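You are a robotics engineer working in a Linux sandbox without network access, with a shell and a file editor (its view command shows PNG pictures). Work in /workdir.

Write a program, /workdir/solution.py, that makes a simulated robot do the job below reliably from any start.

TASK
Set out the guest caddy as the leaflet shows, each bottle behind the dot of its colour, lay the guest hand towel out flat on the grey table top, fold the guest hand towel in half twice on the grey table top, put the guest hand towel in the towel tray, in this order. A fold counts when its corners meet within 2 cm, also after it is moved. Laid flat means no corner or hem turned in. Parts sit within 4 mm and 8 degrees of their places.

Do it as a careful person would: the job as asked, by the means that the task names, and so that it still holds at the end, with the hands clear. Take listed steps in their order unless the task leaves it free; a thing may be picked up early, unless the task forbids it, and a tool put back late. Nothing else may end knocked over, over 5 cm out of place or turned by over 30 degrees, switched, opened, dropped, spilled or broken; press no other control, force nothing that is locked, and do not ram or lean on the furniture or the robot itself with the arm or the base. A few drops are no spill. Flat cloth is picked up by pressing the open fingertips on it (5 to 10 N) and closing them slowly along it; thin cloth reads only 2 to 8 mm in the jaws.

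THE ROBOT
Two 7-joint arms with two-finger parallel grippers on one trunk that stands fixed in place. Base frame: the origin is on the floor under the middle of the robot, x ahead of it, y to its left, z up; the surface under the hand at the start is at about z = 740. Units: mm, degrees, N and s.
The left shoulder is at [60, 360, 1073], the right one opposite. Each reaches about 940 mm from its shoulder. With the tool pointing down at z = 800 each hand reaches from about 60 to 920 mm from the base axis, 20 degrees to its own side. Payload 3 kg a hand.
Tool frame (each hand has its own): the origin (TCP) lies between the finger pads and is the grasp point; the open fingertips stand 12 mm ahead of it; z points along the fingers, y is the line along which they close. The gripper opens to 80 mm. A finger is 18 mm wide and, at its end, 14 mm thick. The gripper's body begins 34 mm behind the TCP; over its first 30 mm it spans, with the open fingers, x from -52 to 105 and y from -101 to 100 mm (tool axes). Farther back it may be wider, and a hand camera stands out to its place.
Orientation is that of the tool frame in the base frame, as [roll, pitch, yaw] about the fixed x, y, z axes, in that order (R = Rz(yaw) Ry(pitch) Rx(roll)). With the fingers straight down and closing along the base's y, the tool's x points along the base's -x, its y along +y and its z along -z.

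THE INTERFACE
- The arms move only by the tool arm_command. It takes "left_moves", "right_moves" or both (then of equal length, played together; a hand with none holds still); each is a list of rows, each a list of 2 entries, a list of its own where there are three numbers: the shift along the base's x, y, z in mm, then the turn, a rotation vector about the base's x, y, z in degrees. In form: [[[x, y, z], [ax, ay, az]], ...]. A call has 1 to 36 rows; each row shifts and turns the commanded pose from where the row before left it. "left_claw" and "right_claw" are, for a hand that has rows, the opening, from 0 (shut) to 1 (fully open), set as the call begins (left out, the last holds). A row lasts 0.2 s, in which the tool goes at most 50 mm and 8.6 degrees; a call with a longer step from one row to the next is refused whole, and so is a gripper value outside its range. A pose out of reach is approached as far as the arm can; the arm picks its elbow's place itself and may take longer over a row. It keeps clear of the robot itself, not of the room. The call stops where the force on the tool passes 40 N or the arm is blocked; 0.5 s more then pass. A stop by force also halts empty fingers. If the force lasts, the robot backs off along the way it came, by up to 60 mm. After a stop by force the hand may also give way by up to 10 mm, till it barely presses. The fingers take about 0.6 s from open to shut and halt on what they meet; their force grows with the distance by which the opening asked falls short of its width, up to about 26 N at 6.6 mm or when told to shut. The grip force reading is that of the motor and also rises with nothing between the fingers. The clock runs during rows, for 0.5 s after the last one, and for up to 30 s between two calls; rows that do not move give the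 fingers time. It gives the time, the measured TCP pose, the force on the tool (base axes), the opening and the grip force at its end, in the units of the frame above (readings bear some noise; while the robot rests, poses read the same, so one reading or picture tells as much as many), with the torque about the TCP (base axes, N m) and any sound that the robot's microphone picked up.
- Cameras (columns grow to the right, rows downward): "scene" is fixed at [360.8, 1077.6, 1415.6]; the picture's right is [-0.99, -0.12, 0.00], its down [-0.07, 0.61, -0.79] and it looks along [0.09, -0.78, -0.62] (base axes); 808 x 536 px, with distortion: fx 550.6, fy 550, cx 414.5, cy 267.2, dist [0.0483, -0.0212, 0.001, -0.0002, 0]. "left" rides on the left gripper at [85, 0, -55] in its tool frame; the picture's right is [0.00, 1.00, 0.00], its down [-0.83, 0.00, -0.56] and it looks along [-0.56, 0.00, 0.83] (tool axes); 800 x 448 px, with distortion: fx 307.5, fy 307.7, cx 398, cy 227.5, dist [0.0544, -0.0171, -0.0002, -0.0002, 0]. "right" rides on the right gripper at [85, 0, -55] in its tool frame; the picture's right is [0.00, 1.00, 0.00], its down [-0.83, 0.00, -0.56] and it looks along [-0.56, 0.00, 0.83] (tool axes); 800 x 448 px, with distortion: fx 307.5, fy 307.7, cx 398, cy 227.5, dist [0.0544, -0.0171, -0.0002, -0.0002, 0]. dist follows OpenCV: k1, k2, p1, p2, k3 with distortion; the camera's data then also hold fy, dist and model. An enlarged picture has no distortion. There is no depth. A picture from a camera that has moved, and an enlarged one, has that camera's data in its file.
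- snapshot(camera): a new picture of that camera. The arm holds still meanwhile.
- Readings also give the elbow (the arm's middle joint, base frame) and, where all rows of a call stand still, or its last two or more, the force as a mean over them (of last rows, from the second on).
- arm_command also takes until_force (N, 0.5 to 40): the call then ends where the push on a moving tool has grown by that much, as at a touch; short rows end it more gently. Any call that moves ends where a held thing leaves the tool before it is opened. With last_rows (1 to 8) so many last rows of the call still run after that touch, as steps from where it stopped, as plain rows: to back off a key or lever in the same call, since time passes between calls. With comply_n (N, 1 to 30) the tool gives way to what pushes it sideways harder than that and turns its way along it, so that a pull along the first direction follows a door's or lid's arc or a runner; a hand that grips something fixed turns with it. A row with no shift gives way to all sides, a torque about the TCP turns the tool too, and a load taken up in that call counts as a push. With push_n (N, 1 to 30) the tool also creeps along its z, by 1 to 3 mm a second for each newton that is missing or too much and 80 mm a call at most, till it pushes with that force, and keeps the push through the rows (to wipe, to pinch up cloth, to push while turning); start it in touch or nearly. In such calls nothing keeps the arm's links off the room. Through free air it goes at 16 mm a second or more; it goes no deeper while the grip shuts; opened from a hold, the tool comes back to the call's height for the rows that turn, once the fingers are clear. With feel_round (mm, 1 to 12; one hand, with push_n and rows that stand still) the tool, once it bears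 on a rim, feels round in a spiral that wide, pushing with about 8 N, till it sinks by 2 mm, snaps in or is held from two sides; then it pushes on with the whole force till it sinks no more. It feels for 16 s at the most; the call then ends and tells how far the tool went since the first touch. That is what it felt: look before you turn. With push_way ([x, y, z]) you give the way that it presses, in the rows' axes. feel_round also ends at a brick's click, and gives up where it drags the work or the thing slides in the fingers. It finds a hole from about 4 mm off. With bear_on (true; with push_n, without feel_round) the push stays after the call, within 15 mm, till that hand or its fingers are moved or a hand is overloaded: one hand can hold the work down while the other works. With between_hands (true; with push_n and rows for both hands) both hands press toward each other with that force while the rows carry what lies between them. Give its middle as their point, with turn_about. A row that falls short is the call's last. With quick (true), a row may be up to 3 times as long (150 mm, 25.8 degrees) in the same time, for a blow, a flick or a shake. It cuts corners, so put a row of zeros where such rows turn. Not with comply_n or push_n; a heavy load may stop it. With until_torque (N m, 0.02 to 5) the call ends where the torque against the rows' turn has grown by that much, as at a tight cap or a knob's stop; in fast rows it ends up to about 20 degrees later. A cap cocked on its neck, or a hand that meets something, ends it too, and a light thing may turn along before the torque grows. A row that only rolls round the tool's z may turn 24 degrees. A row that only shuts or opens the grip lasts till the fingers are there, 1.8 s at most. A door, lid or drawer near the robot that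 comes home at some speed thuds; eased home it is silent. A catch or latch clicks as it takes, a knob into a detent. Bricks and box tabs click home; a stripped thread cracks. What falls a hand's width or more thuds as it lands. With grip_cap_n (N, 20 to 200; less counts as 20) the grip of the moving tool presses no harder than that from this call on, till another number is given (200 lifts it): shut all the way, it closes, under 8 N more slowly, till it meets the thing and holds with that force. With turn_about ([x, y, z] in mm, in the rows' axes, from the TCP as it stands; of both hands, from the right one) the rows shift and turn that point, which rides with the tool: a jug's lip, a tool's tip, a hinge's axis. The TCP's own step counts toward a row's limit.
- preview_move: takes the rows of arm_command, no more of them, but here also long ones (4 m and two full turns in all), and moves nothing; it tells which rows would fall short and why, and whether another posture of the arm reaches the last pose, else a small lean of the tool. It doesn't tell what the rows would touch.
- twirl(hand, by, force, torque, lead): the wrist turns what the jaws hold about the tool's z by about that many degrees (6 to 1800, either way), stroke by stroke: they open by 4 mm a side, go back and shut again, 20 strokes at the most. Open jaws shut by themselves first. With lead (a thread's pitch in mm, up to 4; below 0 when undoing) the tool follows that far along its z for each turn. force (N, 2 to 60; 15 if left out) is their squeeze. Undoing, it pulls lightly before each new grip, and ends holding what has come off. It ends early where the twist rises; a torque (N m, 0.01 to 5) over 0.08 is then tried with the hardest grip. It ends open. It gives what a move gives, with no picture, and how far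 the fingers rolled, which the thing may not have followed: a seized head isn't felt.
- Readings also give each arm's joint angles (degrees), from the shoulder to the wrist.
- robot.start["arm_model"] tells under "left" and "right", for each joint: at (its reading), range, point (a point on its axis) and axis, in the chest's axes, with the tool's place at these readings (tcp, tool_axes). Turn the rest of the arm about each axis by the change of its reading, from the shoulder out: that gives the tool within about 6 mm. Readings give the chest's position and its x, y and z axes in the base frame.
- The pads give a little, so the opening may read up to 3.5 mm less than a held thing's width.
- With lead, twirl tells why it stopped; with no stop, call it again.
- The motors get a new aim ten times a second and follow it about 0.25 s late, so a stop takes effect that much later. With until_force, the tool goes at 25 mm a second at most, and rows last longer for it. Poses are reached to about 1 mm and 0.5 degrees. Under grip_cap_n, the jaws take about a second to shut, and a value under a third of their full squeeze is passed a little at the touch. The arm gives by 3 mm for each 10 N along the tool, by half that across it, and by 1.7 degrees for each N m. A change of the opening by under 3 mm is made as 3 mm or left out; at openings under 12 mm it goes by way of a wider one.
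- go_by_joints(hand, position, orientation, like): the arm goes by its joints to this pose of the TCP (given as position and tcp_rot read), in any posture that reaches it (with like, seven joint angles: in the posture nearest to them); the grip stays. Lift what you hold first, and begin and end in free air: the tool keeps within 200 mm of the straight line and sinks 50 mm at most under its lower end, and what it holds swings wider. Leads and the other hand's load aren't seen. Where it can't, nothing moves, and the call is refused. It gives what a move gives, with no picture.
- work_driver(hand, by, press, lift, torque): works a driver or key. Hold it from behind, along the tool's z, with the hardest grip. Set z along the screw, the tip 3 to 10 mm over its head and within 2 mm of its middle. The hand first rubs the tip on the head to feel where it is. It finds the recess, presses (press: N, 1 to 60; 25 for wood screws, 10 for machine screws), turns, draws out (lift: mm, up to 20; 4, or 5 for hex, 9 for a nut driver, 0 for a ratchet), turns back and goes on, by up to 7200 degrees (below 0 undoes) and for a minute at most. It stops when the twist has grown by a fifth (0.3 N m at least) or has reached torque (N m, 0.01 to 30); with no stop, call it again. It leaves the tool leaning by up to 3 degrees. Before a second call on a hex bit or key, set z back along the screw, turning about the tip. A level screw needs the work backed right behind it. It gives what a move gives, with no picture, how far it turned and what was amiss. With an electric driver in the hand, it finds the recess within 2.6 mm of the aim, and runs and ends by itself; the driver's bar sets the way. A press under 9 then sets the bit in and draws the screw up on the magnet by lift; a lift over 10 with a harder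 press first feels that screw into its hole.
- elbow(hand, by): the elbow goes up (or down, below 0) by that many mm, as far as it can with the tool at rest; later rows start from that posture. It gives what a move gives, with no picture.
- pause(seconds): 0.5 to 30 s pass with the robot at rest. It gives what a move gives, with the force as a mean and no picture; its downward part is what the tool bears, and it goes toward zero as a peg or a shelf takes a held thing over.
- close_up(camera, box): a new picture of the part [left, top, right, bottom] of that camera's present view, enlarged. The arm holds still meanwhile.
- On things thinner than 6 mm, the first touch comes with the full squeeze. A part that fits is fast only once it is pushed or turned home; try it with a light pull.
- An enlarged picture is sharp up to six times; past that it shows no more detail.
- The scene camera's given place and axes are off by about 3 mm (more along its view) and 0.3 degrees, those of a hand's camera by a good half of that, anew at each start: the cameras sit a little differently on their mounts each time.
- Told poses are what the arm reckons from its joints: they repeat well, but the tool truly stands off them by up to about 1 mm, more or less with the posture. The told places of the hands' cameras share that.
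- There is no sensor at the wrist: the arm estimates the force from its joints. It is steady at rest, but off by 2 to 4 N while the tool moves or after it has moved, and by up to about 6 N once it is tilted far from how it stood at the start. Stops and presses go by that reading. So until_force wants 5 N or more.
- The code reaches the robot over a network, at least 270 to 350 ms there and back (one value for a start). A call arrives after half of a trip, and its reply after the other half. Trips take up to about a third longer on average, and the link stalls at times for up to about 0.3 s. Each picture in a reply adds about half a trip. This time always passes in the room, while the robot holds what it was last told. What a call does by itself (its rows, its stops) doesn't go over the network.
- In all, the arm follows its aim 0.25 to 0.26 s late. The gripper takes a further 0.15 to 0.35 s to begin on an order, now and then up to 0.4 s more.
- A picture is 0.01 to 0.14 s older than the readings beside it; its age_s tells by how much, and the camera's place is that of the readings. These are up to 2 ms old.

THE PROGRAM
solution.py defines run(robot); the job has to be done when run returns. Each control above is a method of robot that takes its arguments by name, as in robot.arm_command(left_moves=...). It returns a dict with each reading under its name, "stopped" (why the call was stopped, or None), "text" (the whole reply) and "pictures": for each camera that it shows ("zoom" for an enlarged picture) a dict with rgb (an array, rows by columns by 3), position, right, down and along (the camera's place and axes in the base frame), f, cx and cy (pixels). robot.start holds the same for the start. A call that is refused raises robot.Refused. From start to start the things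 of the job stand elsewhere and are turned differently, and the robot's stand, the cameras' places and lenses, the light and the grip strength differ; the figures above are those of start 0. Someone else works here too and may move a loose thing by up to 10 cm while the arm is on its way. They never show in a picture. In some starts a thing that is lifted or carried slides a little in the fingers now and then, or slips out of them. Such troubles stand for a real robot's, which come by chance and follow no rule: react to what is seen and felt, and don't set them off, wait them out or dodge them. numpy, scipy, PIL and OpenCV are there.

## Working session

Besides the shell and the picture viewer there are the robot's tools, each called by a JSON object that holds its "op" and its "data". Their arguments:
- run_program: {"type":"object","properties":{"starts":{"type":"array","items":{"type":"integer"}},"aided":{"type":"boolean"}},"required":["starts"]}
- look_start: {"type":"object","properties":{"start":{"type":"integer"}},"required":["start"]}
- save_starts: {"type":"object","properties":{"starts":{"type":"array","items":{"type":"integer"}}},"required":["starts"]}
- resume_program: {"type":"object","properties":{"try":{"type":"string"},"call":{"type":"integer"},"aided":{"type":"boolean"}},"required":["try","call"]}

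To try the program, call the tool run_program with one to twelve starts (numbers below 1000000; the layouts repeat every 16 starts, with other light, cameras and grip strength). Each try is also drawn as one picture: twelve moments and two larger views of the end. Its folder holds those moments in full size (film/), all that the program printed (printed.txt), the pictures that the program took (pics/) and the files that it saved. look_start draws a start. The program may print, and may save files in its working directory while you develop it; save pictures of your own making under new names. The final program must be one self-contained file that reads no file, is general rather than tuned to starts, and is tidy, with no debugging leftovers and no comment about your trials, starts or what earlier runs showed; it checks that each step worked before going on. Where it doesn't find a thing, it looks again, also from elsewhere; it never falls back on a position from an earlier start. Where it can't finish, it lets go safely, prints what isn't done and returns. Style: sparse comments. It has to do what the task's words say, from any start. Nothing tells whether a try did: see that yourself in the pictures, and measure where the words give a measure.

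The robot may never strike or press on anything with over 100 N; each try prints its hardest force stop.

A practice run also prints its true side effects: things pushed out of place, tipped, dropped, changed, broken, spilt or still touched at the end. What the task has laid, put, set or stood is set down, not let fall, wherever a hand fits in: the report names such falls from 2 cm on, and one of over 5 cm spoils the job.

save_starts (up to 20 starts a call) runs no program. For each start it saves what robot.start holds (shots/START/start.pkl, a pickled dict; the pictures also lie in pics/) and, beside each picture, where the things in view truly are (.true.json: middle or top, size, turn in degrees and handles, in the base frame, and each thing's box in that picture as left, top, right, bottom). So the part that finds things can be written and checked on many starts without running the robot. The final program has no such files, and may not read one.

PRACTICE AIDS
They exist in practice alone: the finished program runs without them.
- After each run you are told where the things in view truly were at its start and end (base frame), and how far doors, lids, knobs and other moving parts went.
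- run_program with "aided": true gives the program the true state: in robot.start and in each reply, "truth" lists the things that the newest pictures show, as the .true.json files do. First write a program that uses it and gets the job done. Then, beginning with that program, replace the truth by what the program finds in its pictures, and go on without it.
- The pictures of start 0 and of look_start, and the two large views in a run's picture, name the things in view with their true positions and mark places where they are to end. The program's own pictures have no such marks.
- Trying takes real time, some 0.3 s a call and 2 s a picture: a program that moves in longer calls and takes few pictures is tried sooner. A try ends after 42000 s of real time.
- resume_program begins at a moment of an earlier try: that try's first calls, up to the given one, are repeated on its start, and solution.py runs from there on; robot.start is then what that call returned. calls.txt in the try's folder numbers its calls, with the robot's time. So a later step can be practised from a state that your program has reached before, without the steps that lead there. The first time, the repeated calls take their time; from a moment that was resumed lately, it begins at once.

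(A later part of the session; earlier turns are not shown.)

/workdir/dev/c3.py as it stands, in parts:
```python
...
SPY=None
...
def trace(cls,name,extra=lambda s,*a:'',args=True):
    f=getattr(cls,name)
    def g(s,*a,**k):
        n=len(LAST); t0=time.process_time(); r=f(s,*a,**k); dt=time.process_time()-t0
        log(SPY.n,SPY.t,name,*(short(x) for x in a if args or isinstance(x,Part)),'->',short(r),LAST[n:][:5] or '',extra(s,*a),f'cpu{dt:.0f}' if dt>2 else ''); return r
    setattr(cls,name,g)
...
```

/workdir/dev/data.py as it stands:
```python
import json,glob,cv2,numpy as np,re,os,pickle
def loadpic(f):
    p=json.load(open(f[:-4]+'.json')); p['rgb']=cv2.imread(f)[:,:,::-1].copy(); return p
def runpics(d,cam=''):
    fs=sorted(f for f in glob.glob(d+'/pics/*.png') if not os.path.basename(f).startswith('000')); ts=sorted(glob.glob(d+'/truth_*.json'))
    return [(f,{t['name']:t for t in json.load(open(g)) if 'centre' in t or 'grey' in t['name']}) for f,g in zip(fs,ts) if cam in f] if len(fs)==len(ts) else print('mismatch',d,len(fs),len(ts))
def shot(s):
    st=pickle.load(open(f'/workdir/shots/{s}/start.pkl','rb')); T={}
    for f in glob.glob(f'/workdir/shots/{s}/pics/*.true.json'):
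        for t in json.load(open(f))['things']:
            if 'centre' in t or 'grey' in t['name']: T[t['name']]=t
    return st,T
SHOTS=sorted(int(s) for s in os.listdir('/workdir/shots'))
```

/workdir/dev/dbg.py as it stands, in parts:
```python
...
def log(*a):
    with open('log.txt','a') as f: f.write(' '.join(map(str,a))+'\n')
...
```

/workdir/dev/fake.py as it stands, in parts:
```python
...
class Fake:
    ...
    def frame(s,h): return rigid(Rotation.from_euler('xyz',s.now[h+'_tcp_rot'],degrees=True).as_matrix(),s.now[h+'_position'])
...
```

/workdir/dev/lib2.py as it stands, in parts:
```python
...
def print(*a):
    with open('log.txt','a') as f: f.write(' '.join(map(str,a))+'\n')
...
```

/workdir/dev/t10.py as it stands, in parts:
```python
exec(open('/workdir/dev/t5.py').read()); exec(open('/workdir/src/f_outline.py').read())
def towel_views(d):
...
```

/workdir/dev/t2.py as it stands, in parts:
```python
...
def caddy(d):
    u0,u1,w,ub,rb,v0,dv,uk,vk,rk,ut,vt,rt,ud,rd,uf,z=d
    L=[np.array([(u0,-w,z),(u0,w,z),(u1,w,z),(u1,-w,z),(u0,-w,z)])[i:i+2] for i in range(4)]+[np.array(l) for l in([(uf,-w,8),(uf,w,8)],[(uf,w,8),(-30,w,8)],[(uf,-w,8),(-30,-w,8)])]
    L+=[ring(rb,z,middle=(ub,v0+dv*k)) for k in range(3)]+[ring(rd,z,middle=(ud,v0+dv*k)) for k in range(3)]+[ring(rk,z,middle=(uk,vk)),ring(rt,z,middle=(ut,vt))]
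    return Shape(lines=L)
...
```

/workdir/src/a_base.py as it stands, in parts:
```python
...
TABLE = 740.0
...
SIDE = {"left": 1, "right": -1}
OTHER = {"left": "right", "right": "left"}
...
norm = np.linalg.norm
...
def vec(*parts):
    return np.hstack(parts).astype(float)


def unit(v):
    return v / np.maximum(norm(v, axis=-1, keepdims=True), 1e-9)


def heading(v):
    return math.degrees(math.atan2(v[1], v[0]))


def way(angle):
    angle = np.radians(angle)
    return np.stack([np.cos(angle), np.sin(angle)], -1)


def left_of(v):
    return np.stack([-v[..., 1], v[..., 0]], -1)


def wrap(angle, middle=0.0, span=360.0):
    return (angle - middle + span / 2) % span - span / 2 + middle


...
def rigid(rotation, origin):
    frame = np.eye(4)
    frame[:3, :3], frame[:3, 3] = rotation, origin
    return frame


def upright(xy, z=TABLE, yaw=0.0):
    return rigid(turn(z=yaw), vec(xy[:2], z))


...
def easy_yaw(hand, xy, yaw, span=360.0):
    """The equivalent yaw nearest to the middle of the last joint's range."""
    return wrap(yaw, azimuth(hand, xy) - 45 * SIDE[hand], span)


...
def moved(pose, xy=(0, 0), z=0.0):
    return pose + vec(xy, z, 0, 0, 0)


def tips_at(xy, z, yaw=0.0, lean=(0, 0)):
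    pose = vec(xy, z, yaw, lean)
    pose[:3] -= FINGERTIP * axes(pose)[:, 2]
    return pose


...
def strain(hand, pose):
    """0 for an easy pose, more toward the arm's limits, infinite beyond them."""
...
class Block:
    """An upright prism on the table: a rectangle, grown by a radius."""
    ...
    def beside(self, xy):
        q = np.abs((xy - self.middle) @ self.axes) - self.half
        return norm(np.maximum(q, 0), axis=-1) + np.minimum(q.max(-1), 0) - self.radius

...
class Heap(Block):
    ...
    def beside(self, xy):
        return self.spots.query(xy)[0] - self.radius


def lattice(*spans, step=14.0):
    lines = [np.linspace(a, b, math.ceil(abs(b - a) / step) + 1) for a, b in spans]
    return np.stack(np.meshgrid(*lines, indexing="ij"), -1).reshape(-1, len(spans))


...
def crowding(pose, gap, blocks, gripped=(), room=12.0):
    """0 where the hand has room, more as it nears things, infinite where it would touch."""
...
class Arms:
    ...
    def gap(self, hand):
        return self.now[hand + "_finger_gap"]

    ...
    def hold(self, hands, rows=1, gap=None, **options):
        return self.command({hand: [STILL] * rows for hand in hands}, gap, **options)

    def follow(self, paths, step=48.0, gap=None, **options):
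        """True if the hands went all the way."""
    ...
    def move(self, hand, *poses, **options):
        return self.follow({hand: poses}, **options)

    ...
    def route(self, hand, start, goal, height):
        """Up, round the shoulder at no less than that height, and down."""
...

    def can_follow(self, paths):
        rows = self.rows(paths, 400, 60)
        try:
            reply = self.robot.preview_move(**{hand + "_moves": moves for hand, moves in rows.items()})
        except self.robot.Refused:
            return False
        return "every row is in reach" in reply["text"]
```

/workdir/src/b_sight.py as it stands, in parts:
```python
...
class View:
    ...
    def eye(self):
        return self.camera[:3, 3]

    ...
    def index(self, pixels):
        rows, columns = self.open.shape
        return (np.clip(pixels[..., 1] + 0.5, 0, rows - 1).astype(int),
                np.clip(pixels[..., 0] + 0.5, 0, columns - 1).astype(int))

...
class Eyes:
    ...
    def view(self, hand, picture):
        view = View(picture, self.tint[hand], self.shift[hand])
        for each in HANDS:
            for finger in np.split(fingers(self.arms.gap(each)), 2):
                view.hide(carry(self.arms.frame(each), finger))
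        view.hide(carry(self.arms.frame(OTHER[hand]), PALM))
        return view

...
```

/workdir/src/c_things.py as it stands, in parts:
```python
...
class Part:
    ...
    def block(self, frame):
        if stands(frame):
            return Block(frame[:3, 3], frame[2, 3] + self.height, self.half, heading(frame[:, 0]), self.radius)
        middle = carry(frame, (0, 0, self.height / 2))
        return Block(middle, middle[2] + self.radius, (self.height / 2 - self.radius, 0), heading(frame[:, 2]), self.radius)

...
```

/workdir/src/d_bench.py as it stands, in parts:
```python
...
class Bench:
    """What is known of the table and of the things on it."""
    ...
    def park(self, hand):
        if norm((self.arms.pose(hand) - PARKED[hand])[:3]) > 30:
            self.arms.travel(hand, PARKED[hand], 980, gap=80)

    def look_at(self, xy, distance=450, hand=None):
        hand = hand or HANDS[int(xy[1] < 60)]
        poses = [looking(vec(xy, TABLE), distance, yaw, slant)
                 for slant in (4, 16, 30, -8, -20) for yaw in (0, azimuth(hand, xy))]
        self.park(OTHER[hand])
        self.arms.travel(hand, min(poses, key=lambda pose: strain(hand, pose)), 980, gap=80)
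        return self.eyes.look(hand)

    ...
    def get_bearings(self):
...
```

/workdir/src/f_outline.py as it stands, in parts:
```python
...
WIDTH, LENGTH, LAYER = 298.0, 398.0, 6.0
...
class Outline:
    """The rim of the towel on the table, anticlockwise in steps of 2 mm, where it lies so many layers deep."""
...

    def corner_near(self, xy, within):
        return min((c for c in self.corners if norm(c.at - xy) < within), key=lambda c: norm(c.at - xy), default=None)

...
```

View /workdir/dev/a.png

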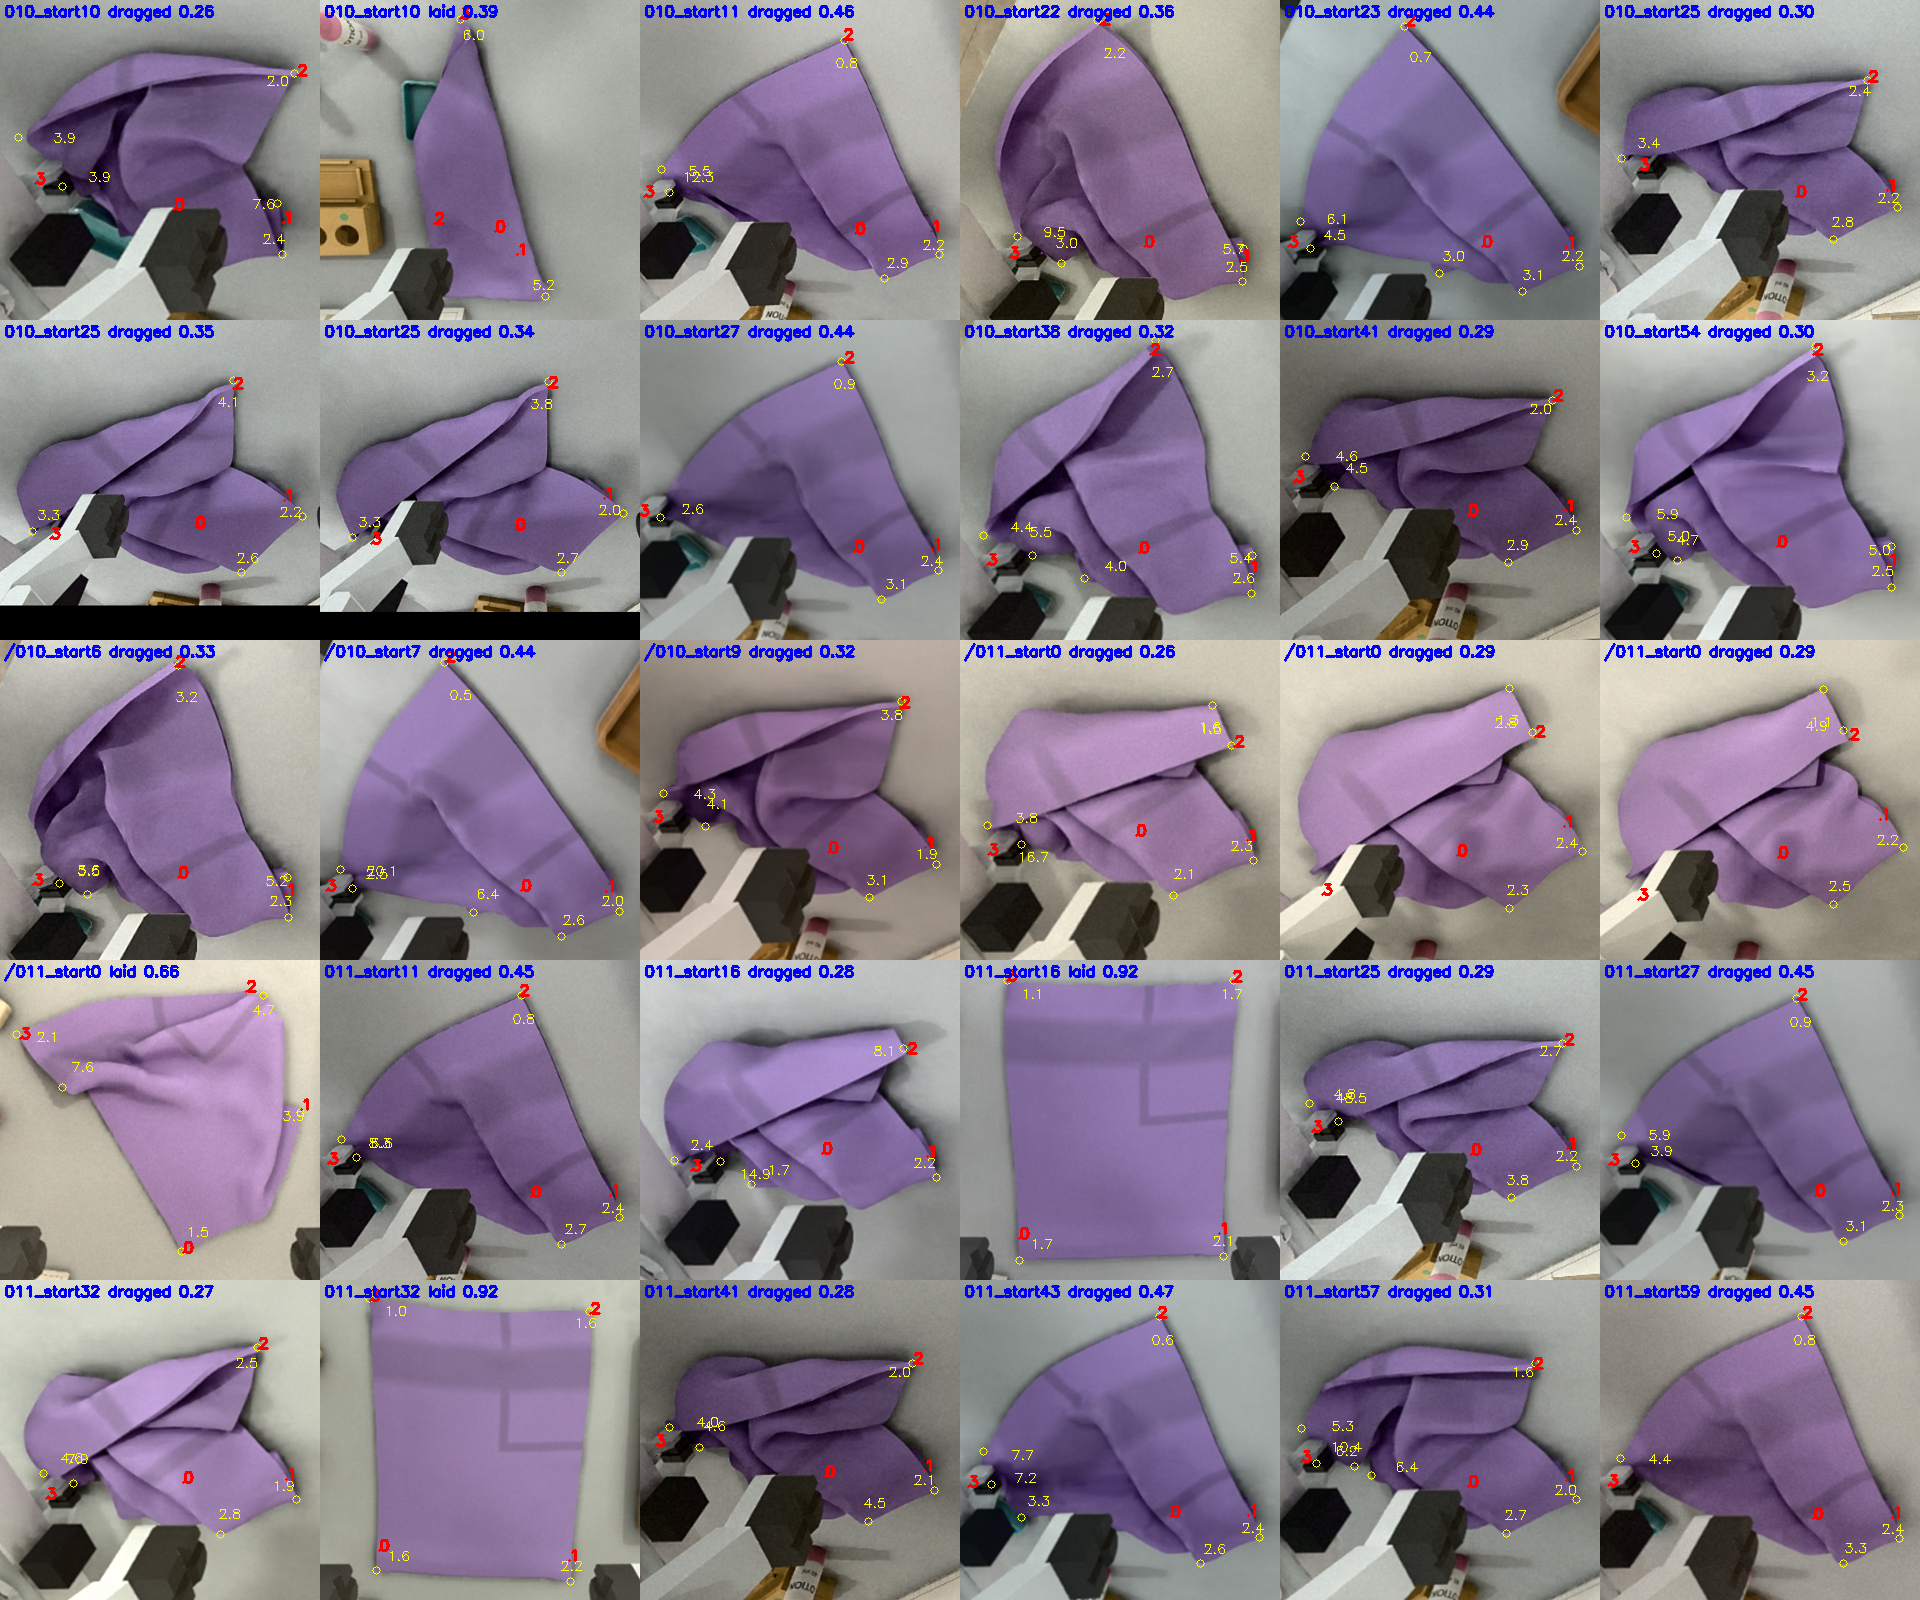

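View /workdir/dev/b.png

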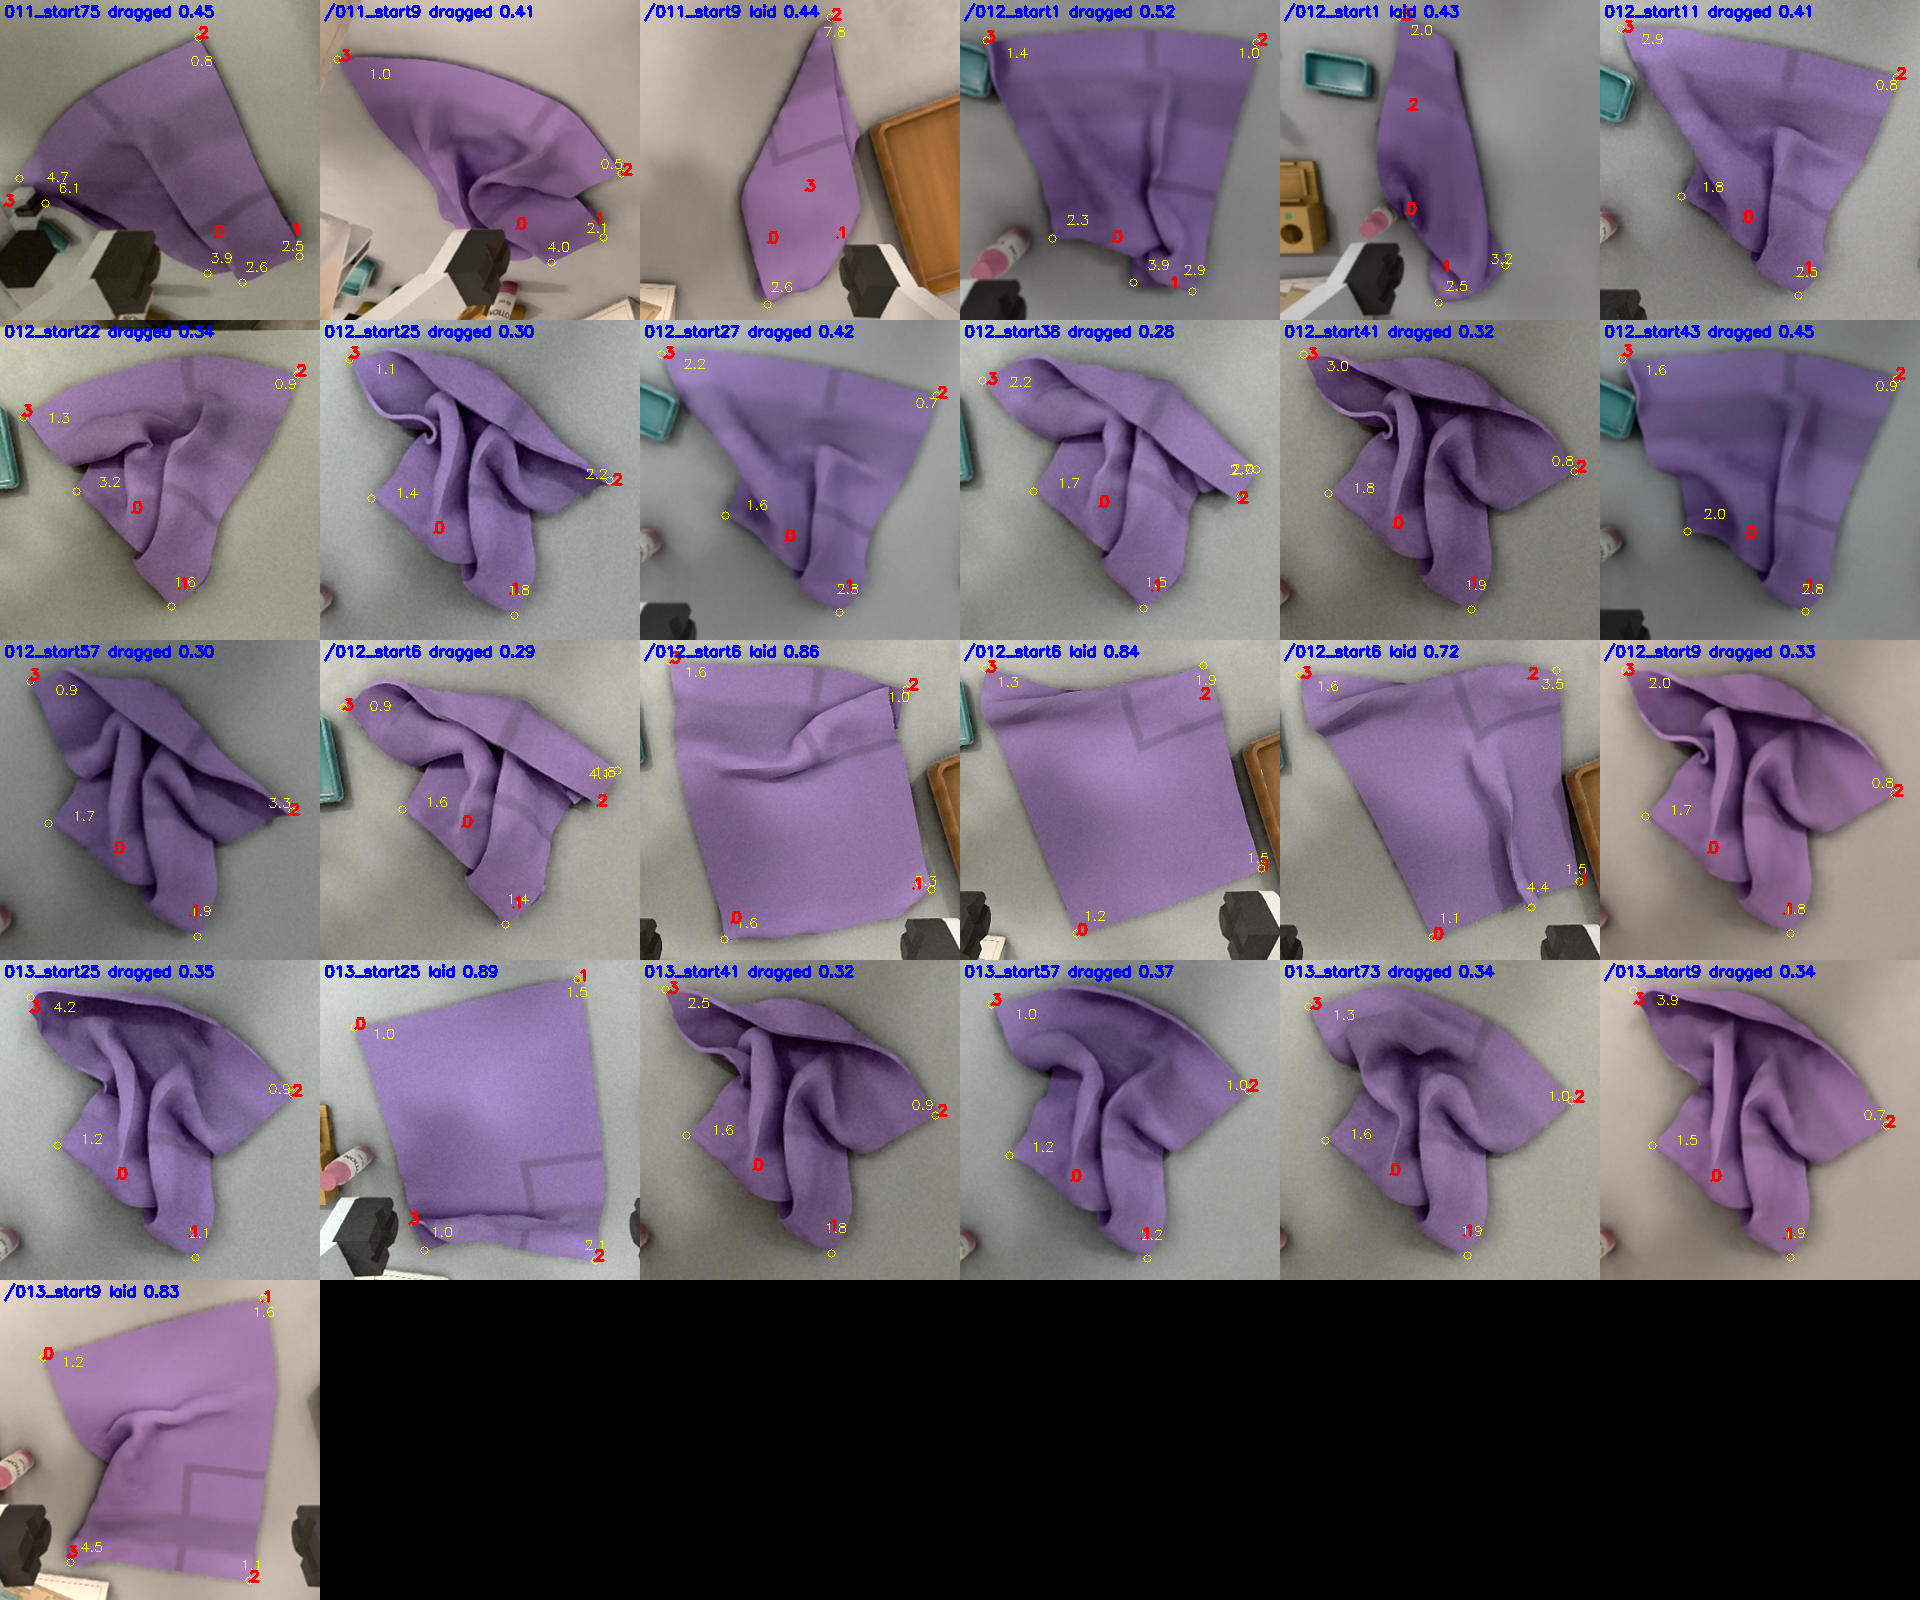

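```bash
cd /workdir; python - <<'E'
import re
s=open('src/f_outline.py').read()
i=s.index('    def corner_near')
s=s[:i]+'''    def square_corner(self, xy, yaw, within):
        """Where the outermost layers near xy end, for a corner that points toward yaw; None if it isn't in view."""
        near = np.flatnonzero(norm(self.points - xy, axis=1) < within)
        if not len(near):
            return None
        tip = near[np.argmax(self.points[near] @ way(yaw))]
        steps = tip + np.arange(-14, 15)
        rim, normals = self.points.take(steps, 0, mode="wrap"), way(yaw + vec(-45, 45))
        corner = (rim @ normals.T).max(0) @ normals
        good = self.seen.take(steps[7:-7], mode="wrap").all() and norm(corner - self.points[tip]) < 19
        return corner if good else None

    def quad(self):
        """The corners at the far right, far left, near left and near right; None if it has no four."""
        yaws = wrap(cv2.minAreaRect(np.float32(self.points))[2], 0, 90) + vec(-45, 45, 135, 225)
        corners = [self.square_corner(self.middle, yaw, LENGTH) for yaw in yaws]
        return None if any(corner is None for corner in corners) else np.array(corners)

    def is_rectangle(self, depth, width, slack):
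        quad = self.quad()
        if quad is None:
            return False
        lengths = norm(quad - np.roll(quad, 1, 0), axis=1)
        filled = self.area * WIDTH * LENGTH / cv2.contourArea(np.float32(quad))
        return np.abs(lengths - [depth, width] * 2).max() < slack and abs(filled - 1) < 0.07
'''
open('src/f_outline.py','w').write(s)
s=open('src/a_base.py').read()
s=s.replace('''    def can_follow(self, paths):''','''    def routes(self, goals, height):
        paths = {hand: self.route(hand, self.pose(hand), goal, height) for hand, goal in goals.items()}
        return {hand: path + path[-1:] * (max(map(len, paths.values())) - len(path)) for hand, path in paths.items()}

    def can_follow(self, paths):''')
open('src/a_base.py','w').write(s)
E
cat > src/g_towel.py <<'E'


# ---------------------------------------------------------------- the towel

# The inner finger presses on the cloth so deep from its edge and draws it to the outer one, which stands on the
# table. What ends up in the jaws falls flat again when they open.
Pinch = namedtuple("Pinch", "layers depth gap roll in_jaws")
SINGLE, DOUBLE, PACKET = Pinch(1, 34, 50, 4, 26), Pinch(2, 46, 62, 5, 36), Pinch(4, 52, 72, 10, 38)
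FROM_SIDE = 14.0
Stroke = namedtuple("Stroke", "cost starts targets pitches")


def together(*steps):
    return {hand: [step[hand] for step in steps] for hand in steps[0]}


def raised(poses, z):
    return {hand: moved(pose, z=z) for hand, pose in poses.items()}


def leaning(hand, xy, z, yaw, toward):
    """Fingertips there, leaning along that line as far as the reach needs."""
    poses = [tips_at(xy, z, easy_yaw(hand, xy, yaw), angle * toward) for angle in range(-44, 65, 4)]
    return min(poses, key=lambda pose: strain(hand, pose) + 0.4 * norm(pose[4:]))


def facing(corners):
    """For each hand, the way along the hem toward the other."""
    return {hand: unit(corners[OTHER[hand]] - corners[hand]) for hand in corners}


def on_hem(hand, corner, along, inward, depth, z, pitch=0.0, roll=0.0):
    """Fingers astride a line along the hem, by its corner, with the camera outward."""
    xy = corner + FROM_SIDE * along + depth * inward
    return tips_at(xy, z, easy_yaw(hand, xy, heading(along)), pitch * along + roll * inward)


def pinching(hand, corner, along, inward, pinch, pitch):
    z = TABLE + 6 + 4 * pinch.layers + 0.15 * abs(pitch)
    return on_hem(hand, corner, along, inward, pinch.depth - pinch.gap / 2, z, pitch, pinch.roll)


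def across(corners, toward):
    normal = left_of(facing(corners)["left"])
    return normal * np.sign(normal @ toward)


def midway(corners):
    return (corners["left"] + corners["right"]) / 2


class Towel:
    def __init__(self, bench):
        self.bench, self.arms, self.eyes = bench, bench.arms, bench.eyes
        self.where = bench.caddy[:2, 3] + (-70, 380)
        self.near = self.lane = self.spine = None

    # ---- seeing

    def look(self, layers=1):
        """The whole outline, from above."""
        outline = None
        for distance, shift in ((500, 0), (500, 0), (560, 0), (560, 250), (560, -250)):
            outline = Outline(self.bench.look_at(self.where + (0, shift), distance - 40 * layers), layers)
            if outline.area:
                self.where = outline.middle
                if outline.seen.mean() > 0.97:
                    break
        return outline

    def sight(self, corners, outward, layers, within):
        """Each hand's camera finds its corner anew; None if one doesn't."""
        along, found = facing(corners), {}
        for hand, corner in corners.items():
            outline = Outline(self.eyes.look(hand), layers)
            found[hand] = outline.square_corner(corner, heading(outward - along[hand]), within)
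        return None if any(corner is None for corner in found.values()) else found

    # ---- planning

    def stroke(self, starts, targets, pinch, blocks):
        """The best lean of each hand along the hem for taking these corners to those."""
        inward, rated = unit(midway(targets) - midway(starts)), {}
        for hand in HANDS:
            along, ahead, rated[hand] = facing(starts)[hand], facing(targets)[hand], []
            for pitch in range(-30, 31, 6):
                poses = [pinching(hand, starts[hand], along, across(starts, inward), pinch, pitch),
                         on_hem(hand, targets[hand], ahead, -inward, pinch.in_jaws, TABLE + 12 * pinch.layers, pitch)]
                cost = sum(strain(hand, pose) + strain(hand, moved(pose, z=90)) for pose in poses) + 0.3 * abs(pitch)
                if cost < math.inf:
                    rated[hand].append((cost + sum(crowding(pose, pinch.gap, blocks) for pose in poses), pitch))
        spacing = norm(starts["left"] - starts["right"]) - 2 * FROM_SIDE
        options = [Stroke(first + second + 0.01 * (a - b) ** 2, starts, targets, {"left": a, "right": b})
                   for (first, a), (second, b) in itertools.product(*rated.values()) if spacing + 3.8 * (a + b) > 252]
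        return min(options, key=lambda stroke: stroke.cost, default=Stroke(math.inf, starts, targets, None))

    def second_strokes(self, quad, blocks):
        options = [self.stroke(*({far: quad[a], OTHER[far]: quad[3 - a]} for a in order), DOUBLE, blocks)
                   for far in HANDS for order in ((1, 0), (0, 1))]
        return sorted(options, key=lambda stroke: stroke.cost)

    def choose_site(self):
        """Where the near hem lies when the towel is spread, where its first fold comes, and its middle across."""
        blocks, edge, rated = self.bench.blocks(), self.bench.edge, []
        rim = lattice((0, LENGTH), (-WIDTH / 2, WIDTH / 2), step=25)
        for near, lane in lattice((edge + 28, edge + 148), self.bench.caddy[1, 3] + (270, 520), step=12):
            clear = min(block.beside(rim + (near, lane)).min() for block in blocks)
            rated.append((-min(clear, 40) + 0.08 * abs(near - 370) + 0.04 * abs(lane - 40), near, lane))
        _, self.near, self.lane = min(rated)
        rated = []
        for spine in np.arange(self.near, self.near + 200, 20):
            quad = vec(spine, self.lane) + np.array([(200, -149), (200, 149), (0, 149), (0, -149)])
            rated.append((self.second_strokes(quad, blocks)[0].cost + 0.05 * abs(spine - 400), spine))
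        self.spine = min(rated)[1]

    # ---- handling

    def hover(self, poses):
        for hand in set(HANDS) - set(poses):
            self.bench.park(hand)
        return self.arms.follow(self.arms.routes(raised(poses, 95), 900), gap=80)

    def pinch(self, poses, gap):
        arms = self.arms
        arms.follow(together(raised(poses, 45), raised(poses, 25), raised(poses, 10), poses, poses), gap=gap)
        arms.hold(poses, 4, push_n=6)
        arms.hold(poses, 6, gap=0, push_n=6, grip_cap_n=20)
        return self.holds(poses)

    def holds(self, hands):
        return all(self.arms.gap(hand) > 1.2 for hand in hands)

    def carry(self, *steps, step=25):
        return self.arms.follow(together(*steps), step) and self.holds(steps[0])

    def release(self, hands, gap=50, wipe=(0, 0)):
        self.arms.hold(hands, 3, gap=gap)
        poses = {hand: moved(self.arms.pose(hand), wipe) for hand in hands}
        self.arms.follow(together(poses, raised(poses, 30), raised(poses, 100)), 25)

    def put_down(self):
        """After a slip, whatever is still held is laid down toward the robot."""
        for hand in HANDS:
            if self.holds([hand]) and self.arms.gap(hand) < 30:
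                pose = self.arms.pose(hand)
                if pose[2] > TABLE + 60:
                    if not self.holds([OTHER[hand]]):
                        self.bench.park(OTHER[hand])
                    goal = leaning(hand, vec(self.near + 40, self.lane + 130 * SIDE[hand]), TABLE + 25,
                                   -45 * SIDE[hand], way(-90 * SIDE[hand]))
                    self.arms.move(hand, goal, step=25)
        self.release(HANDS)
        return False

    def drag(self, corner, hand):
        """Draws a corner out to the hand's own side, so that its hem comes straight toward the robot."""
        xy = corner.at + 20 * corner.inward
        yaw = easy_yaw(hand, xy, heading(corner.inward), 180)
        start = leaning(hand, xy, TABLE + 11, yaw, corner.inward)
        goal = leaning(hand, vec(self.near + 40, self.lane + 150 * SIDE[hand]), TABLE + 12, -45 * SIDE[hand],
                       way(-45 * SIDE[hand]))
        if not self.hover({hand: start}):
            return False
        if self.pinch({hand: start}, 40):
            path = (moved(start, z=60), moved((start + goal) / 2, (30, 0), 130), moved(goal, (30, -40 * SIDE[hand]), 60), goal)
            self.carry(*({hand: pose} for pose in path), step=30)
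        held = self.holds([hand])
        self.release([hand])
        return held

    def take_hem(self, stroke, pinch):
        """Pinches two corners, which are looked at again from above them."""
        corners, poses = stroke.starts, None
        inward = across(corners, midway(stroke.targets) - midway(corners))
        for closer in (False, True):
            if closer:
                corners = self.hover(poses) and self.sight(corners, -inward, pinch.layers, 30)
                if not corners:
                    return None
            poses = {hand: pinching(hand, corners[hand], facing(corners)[hand], inward, pinch, stroke.pitches[hand])
                     for hand in HANDS}
        return poses if self.pinch(poses, pinch.gap) else self.release(HANDS)

    def lay(self, corners):
        """Lifts the towel by two corners till it hangs, and trails it down toward the robot."""
        inward = across({hand: corner.at for hand, corner in corners.items()}, vec(1, 0))
        starts = {hand: corner.at for hand, corner in corners.items()}
        stroke = self.stroke(starts, {hand: xy + 100 * inward for hand, xy in starts.items()}, SINGLE, self.bench.blocks())
        if stroke.cost == math.inf:
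            return False
        poses = {hand: pinching(hand, starts[hand], facing(starts)[hand], inward, SINGLE, stroke.pitches[hand])
                 for hand in HANDS}
        if not self.hover(poses) or not self.pinch(poses, SINGLE.gap):
            self.release(HANDS)
            return False

        def hem(x, z, half=133):
            return {hand: leaning(hand, vec(self.near + x, self.lane + half * SIDE[hand]), TABLE + z, -90 * SIDE[hand],
                                  vec(1, 0) if z > 200 else way(-90 * SIDE[hand])) for hand in HANDS}

        if not (self.carry(raised(poses, 60), hem(150, 280, 124), hem(300, 425), hem(455, 425), step=35)
                and self.arms.hold(HANDS, 4)
                and self.carry(hem(415, 395), hem(335, 350), hem(185, 180), hem(60, 48), hem(SINGLE.in_jaws, 10))):
            return self.put_down()
        self.release(HANDS, wipe=self.wipe * vec(-1, 0))
        return True

    wipe = 0.0

    def fold(self, stroke, pinch, length, pull=(0, 0)):
        """Carries a hem over onto the opposite one, after drawing the whole towel so far along."""
        poses = self.take_hem(stroke, pinch)
        if not poses:
            return False
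        targets = {hand: xy + pull for hand, xy in stroke.targets.items()}
        onward = across(targets, midway(targets) - midway(stroke.starts))
        flap, low = length / 2 - pinch.in_jaws, TABLE + 6 + 12 * pinch.layers

        def over(back, z):
            return {hand: on_hem(hand, targets[hand], facing(targets)[hand], -onward, back, z, stroke.pitches[hand])
                    for hand in HANDS}

        def arc(along, up):
            return over(length / 2 - along * flap, low + up * flap)

        peel = [{hand: moved(pose, 15 * onward, 35) for hand, pose in poses.items()}]
        if norm(pull):
            peel += [over(300, TABLE + 190), over(240, TABLE + 228)]
        else:
            peel += [arc(-0.55, 0.65)]
        for steps, within in ((peel + [arc(-0.05, 0.92)], 70), (None, 25)):
            if not self.carry(*(steps or (arc(0.4, 0.8), arc(0.64, 0.5), arc(0.82, 0.25)))):
                return self.put_down()
            targets = self.sight(targets, onward, pinch.layers, within) or targets
            onward = across(targets, onward)
        if not self.carry(arc(0.95, 0.06), arc(1, 0), arc(1, 0), step=15):
            return self.put_down()
        self.release(HANDS, wipe=self.wipe * onward)
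        self.where = midway(targets) - length / 4 * onward
        return True

    def first_fold(self, quad):
        starts = {"left": quad[2], "right": quad[3]}
        targets = {hand: vec(self.spine + LENGTH / 2, self.lane + WIDTH / 2 * SIDE[hand]) for hand in HANDS}
        stroke = self.stroke(starts, targets, SINGLE, self.bench.blocks())
        return stroke.cost < math.inf and self.fold(stroke._replace(targets={"left": quad[1], "right": quad[0]}), SINGLE,
                                                    LENGTH, midway(targets) - (quad[0] + quad[1]) / 2)

    def second_fold(self, quad):
        stroke = self.second_strokes(quad, self.bench.blocks())[0]
        return stroke.cost < math.inf and self.fold(stroke, DOUBLE, WIDTH)

    def stow(self, quad, hand="left"):
        """Lifts the packet by the middle of its hems and trails it into the tray."""
        hems, along = (quad[0] + quad[1]) / 2, unit(quad[1] - quad[0])
        inward = left_of(along)
        xy = hems + (PACKET.depth - PACKET.gap / 2) * inward
        start = tips_at(xy, TABLE + 22, easy_yaw(hand, xy, heading(along), 180), PACKET.roll * inward)
        if not self.hover({hand: start}) or not self.pinch({hand: start}, PACKET.gap):
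            self.release([hand])
            return False
        middle, onward = self.bench.tray[:2, 3], way(wrap(heading(self.bench.tray[:, 0]), 0, 180))
        yaw = start[3] + wrap(heading(onward) - heading(-inward))

        def over(along, z):
            return {hand: leaning(hand, middle + along * onward, TABLE + z, yaw, left_of(onward))}

        lift = [{hand: moved(start, back * inward, z)} for back, z in ((15, 35), (70, 110), (130, 180), (140, 225))]
        if not (self.carry(*lift, over(-115, 235)) and self.arms.hold([hand], 3)
                and self.carry(over(-105, 180), over(-60, 140), over(10, 80), over(50, 45), over(105 - PACKET.in_jaws, 34))):
            return self.put_down()
        self.release([hand], 56)
        self.where = middle
        return True
E
cat > dev/w1.py <<'E'
import random
def tw():
    t=SPY.truth.get('guest hand towel'); return np.array(t['own_corners'],float)
def twlog(tag):
    t=SPY.truth.get('guest hand towel'); log(SPY.n,SPY.t,tag,np.int32(t['own_corners']).tolist(),t['lies_open'],t['top_z'])
def trace_towel():
    trace(Towel,'choose_site',lambda s:f'{s.near:.0f} {s.lane:.0f} {s.spine:.0f} edge {s.bench.edge:.0f}')
    trace(Towel,'pinch',lambda s,p,g:f'{[s.arms.gap(h) for h in p]} {[p[h].round().tolist() for h in p]}',False)
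    trace(Towel,'put_down'); trace(Towel,'drag',args=False); trace(Towel,'lay',args=False); trace(Towel,'fold',args=False); trace(Towel,'stow',args=False)
    f=Towel.sight
    def sight(s,c,o,l,w):
        r=f(s,c,o,l,w); C=tw()
        near=lambda p:C[np.argmin(norm(C[:,:2]-p,axis=1)+3*(C[:,2]-743)),:2]
        jaw={h:[carry(np.linalg.inv(s.arms.frame(h)),x).round().tolist() for x in C if norm(x-s.arms.frame(h)[:3,3])<55 and x[2]>765] for h in HANDS}
        log(SPY.n,SPY.t,' sight',r and [f'moved{r[h]-c[h]} err{r[h]-near(r[h])}' for h in r],'jaw',list(jaw.values()),[s.arms.gap(h) for h in HANDS]); return r
    Towel.sight=sight
def pairs(o):
    out=[]
    for a,b in itertools.permutations(o.corners,2):
        d=a.at-b.at; u=-left_of(unit(d))
        if 240<norm(d)<315 and u[0]>.5: out.append((a.doubt+b.doubt+max(0,((b.at-o.points)@u).max()-25)/8,{'left':a,'right':b}))
    return sorted(out,key=lambda p:p[0])
def spread(T):
    o=T.look(); twlog('start'); last=None
    for k in range(6):
        if o.is_rectangle(403,292,17): return o
        P=pairs(o)
        if P and (last=='drag' or o.area>.7): T.lay(P[0][1]); last='lay'
        else: T.drag(min(o.corners,key=lambda c:c.doubt+c.at[0]/60),'right'); last='drag'
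        o=T.look(); twlog(last); q=o.quad(); log('   area',round(o.area,3),q is not None and norm(q-np.roll(q,1,0),axis=1))
@guarded
def run(robot):
    global SINGLE,DOUBLE,PACKET
    trace_towel(); rnd=random.SystemRandom()
    b=Bench(robot); b.get_bearings(); T=Towel(b); T.choose_site()
    T.wipe=rnd.choice([0,30]); log('wipe',T.wipe)
    o=spread(T)
    if not o: return
    for k in range(2):
        ok=T.first_fold(o.quad()); o=T.look(2 if ok else 1)
        if ok or not o.is_rectangle(403,292,22): break
    twlog('fold1'); C=tw()[:,:2]; q=o.quad(); log('ERR1',C[2]-C[1],C[3]-C[0],q is not None and norm(q-np.roll(q,1,0),axis=1))
    if not ok or q is None: return
    for k in range(2):
        ok=T.second_fold(o.quad()); o=T.look(4 if ok else 2)
        if ok or not o.is_rectangle(203,298,25): break
    twlog('fold2'); C=tw()[:,:2]; q=o.quad(); log('ERR2',(C-C[0]).tolist(),q is not None and norm(q-np.roll(q,1,0),axis=1))
    if not ok or q is None: return
    T.stow(q); o=T.look(4); twlog('stow'); C=tw()[:,:2]; log('ERR3',(C-C[0]).tolist())
E
cat > dev/site.py <<'E'
__name__='x'; exec(open('/workdir/dev/fake.py').read())
import time
def bench(n):
    R=Fake(n); b=Bench(R); T=R.T; b.caddy=upright(T['guest caddy']['centre']); t=T.get('caddy leaflet') or dict(centre=vec(T['guest caddy']['centre'][:2])+(230,40),yaw=-90)
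    b.leaflet=upright(vec(t['centre'][:2])-96.5*way(t['yaw']+90),740,t['yaw']+90); b.edge=T['grey table top']['top'][0]-350; t=T['towel tray']; b.tray=upright(t['centre'],740,t['yaw']+90)
    t=T['toothbrush rest']; b.rest=[Block(t['centre'],758,(40,16),t['yaw'])]
    for p,y in zip(b.parts,(98,54,10)): p.seat=vec(36.5,y,8)
    for p in b.parts: p.frame=b.caddy@rigid(np.eye(3),p.seat); p.home=True
    return R,b
if sys.argv[0].endswith('site.py'):
  for n in range(16):
    R,b=bench(n); T=Towel(b); t0=time.time(); T.choose_site(); bl=b.blocks()
    rim=lattice((0,LENGTH),(-WIDTH/2,WIDTH/2),step=25); clear=min(x.beside(rim+(T.near,T.lane)).min() for x in bl)
    Q=lambda x,l:vec(x,T.lane)+np.array([(l,-149),(l,149),(0,149),(0,-149)])
    q=Q(T.near,400); f=Q(T.spine,200); s1=T.stroke({'left':q[2],'right':q[3]},{'left':f[1],'right':f[0]},SINGLE,bl)
    print(n,'edge',b.edge,round(T.near),round(T.lane),round(T.spine),'clear',round(clear),'| f1',round(s1.cost,0),s1.pitches and list(s1.pitches.values()),'| f2',[(round(s.cost,0),s.pitches and list(s.pitches.values())) for s in T.second_strokes(f,bl)[:2]],'far',max(HANDS,key=lambda h:T.second_strokes(f,bl)[0].starts[h][0]),round(time.time()-t0,1))
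E
mv dev/site.py dev/sites.py; sed -i "s/endswith('site.py')/endswith('sites.py')/" dev/sites.py; python dev/sites.py
```

```text
0 edge 288.0 316 170 356 clear 40 | f1 inf None | f2 [(np.float64(17.0), [12, 12]), (np.float64(23.0), [6, 18])] far left 2.7
1 edge 388.0 416 41 416 clear 46 | f1 0.0 [0, 0] | f2 [(np.float64(12.0), [6, 18]), (np.float64(15.0), [0, 24])] far left 2.6
2 edge 338.0 366 41 366 clear 66 | f1 3.0 [0, 0] | f2 [(np.float64(9.0), [12, 12]), (np.float64(10.0), [12, 12])] far left 3.3
3 edge 288.0 436 212 436 clear 23 | f1 0.0 [0, 0] | f2 [(np.float64(50.0), [18, 30]), (inf, None)] far left 1.7
4 edge 388.0 416 41 416 clear 44 | f1 0.0 [0, 0] | f2 [(np.float64(12.0), [6, 18]), (np.float64(15.0), [0, 24])] far left 3.1
5 edge 388.0 416 -207 416 clear 12 | f1 3.0 [0, 0] | f2 [(np.float64(44.0), [30, 0]), (inf, None)] far right 2.5
6 edge 388.0 416 17 416 clear 30 | f1 0.0 [0, 0] | f2 [(np.float64(15.0), [6, 18]), (np.float64(19.0), [24, 0])] far left 3.2
7 edge 338.0 366 46 366 clear 18 | f1 4.0 [0, 0] | f2 [(np.float64(9.0), [12, 12]), (np.float64(10.0), [12, 12])] far left 3.0
8 edge 338.0 366 31 366 clear -15 | f1 0.0 [0, 0] | f2 [(np.float64(9.0), [12, 12]), (19.0, [18, 6])] far left 3.2
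9 edge 338.0 366 29 386 clear 37 | f1 0.0 [0, 0] | f2 [(np.float64(10.0), [12, 12]), (np.float64(10.0), [6, 18])] far left 3.3
10 edge 388.0 416 29 416 clear 45 | f1 0.0 [0, 0] | f2 [(np.float64(15.0), [6, 18]), (np.float64(18.0), [0, 24])] far left 3.2
11 edge 338.0 366 -45 366 clear 42 | f1 4.0 [0, 0] | f2 [(np.float64(9.0), [12, 12]), (np.float64(10.0), [12, 12])] far right 3.3
12 edge 288.0 364 165 404 clear 24 | f1 43.0 [-12, 12] | f2 [(np.float64(17.0), [12, 12]), (np.float64(30.0), [12, 24])] far left 2.6
13 edge 188.0 216 34 276 clear 18 | f1 inf None | f2 [(np.float64(19.0), [12, 12]), (np.float64(inf), [18, 6])] far left 3.8
14 edge 238.0 374 227 374 clear 21 | f1 47.0 [-12, 12] | f2 [(np.float64(43.0), [12, 30]), (inf, None)] far left 2.2
15 edge 338.0 366 43 366 clear 29 | f1 3.0 [0, 0] | f2 [(np.float64(9.0), [12, 12]), (29.0, [18, 6])] far left 3.5
```

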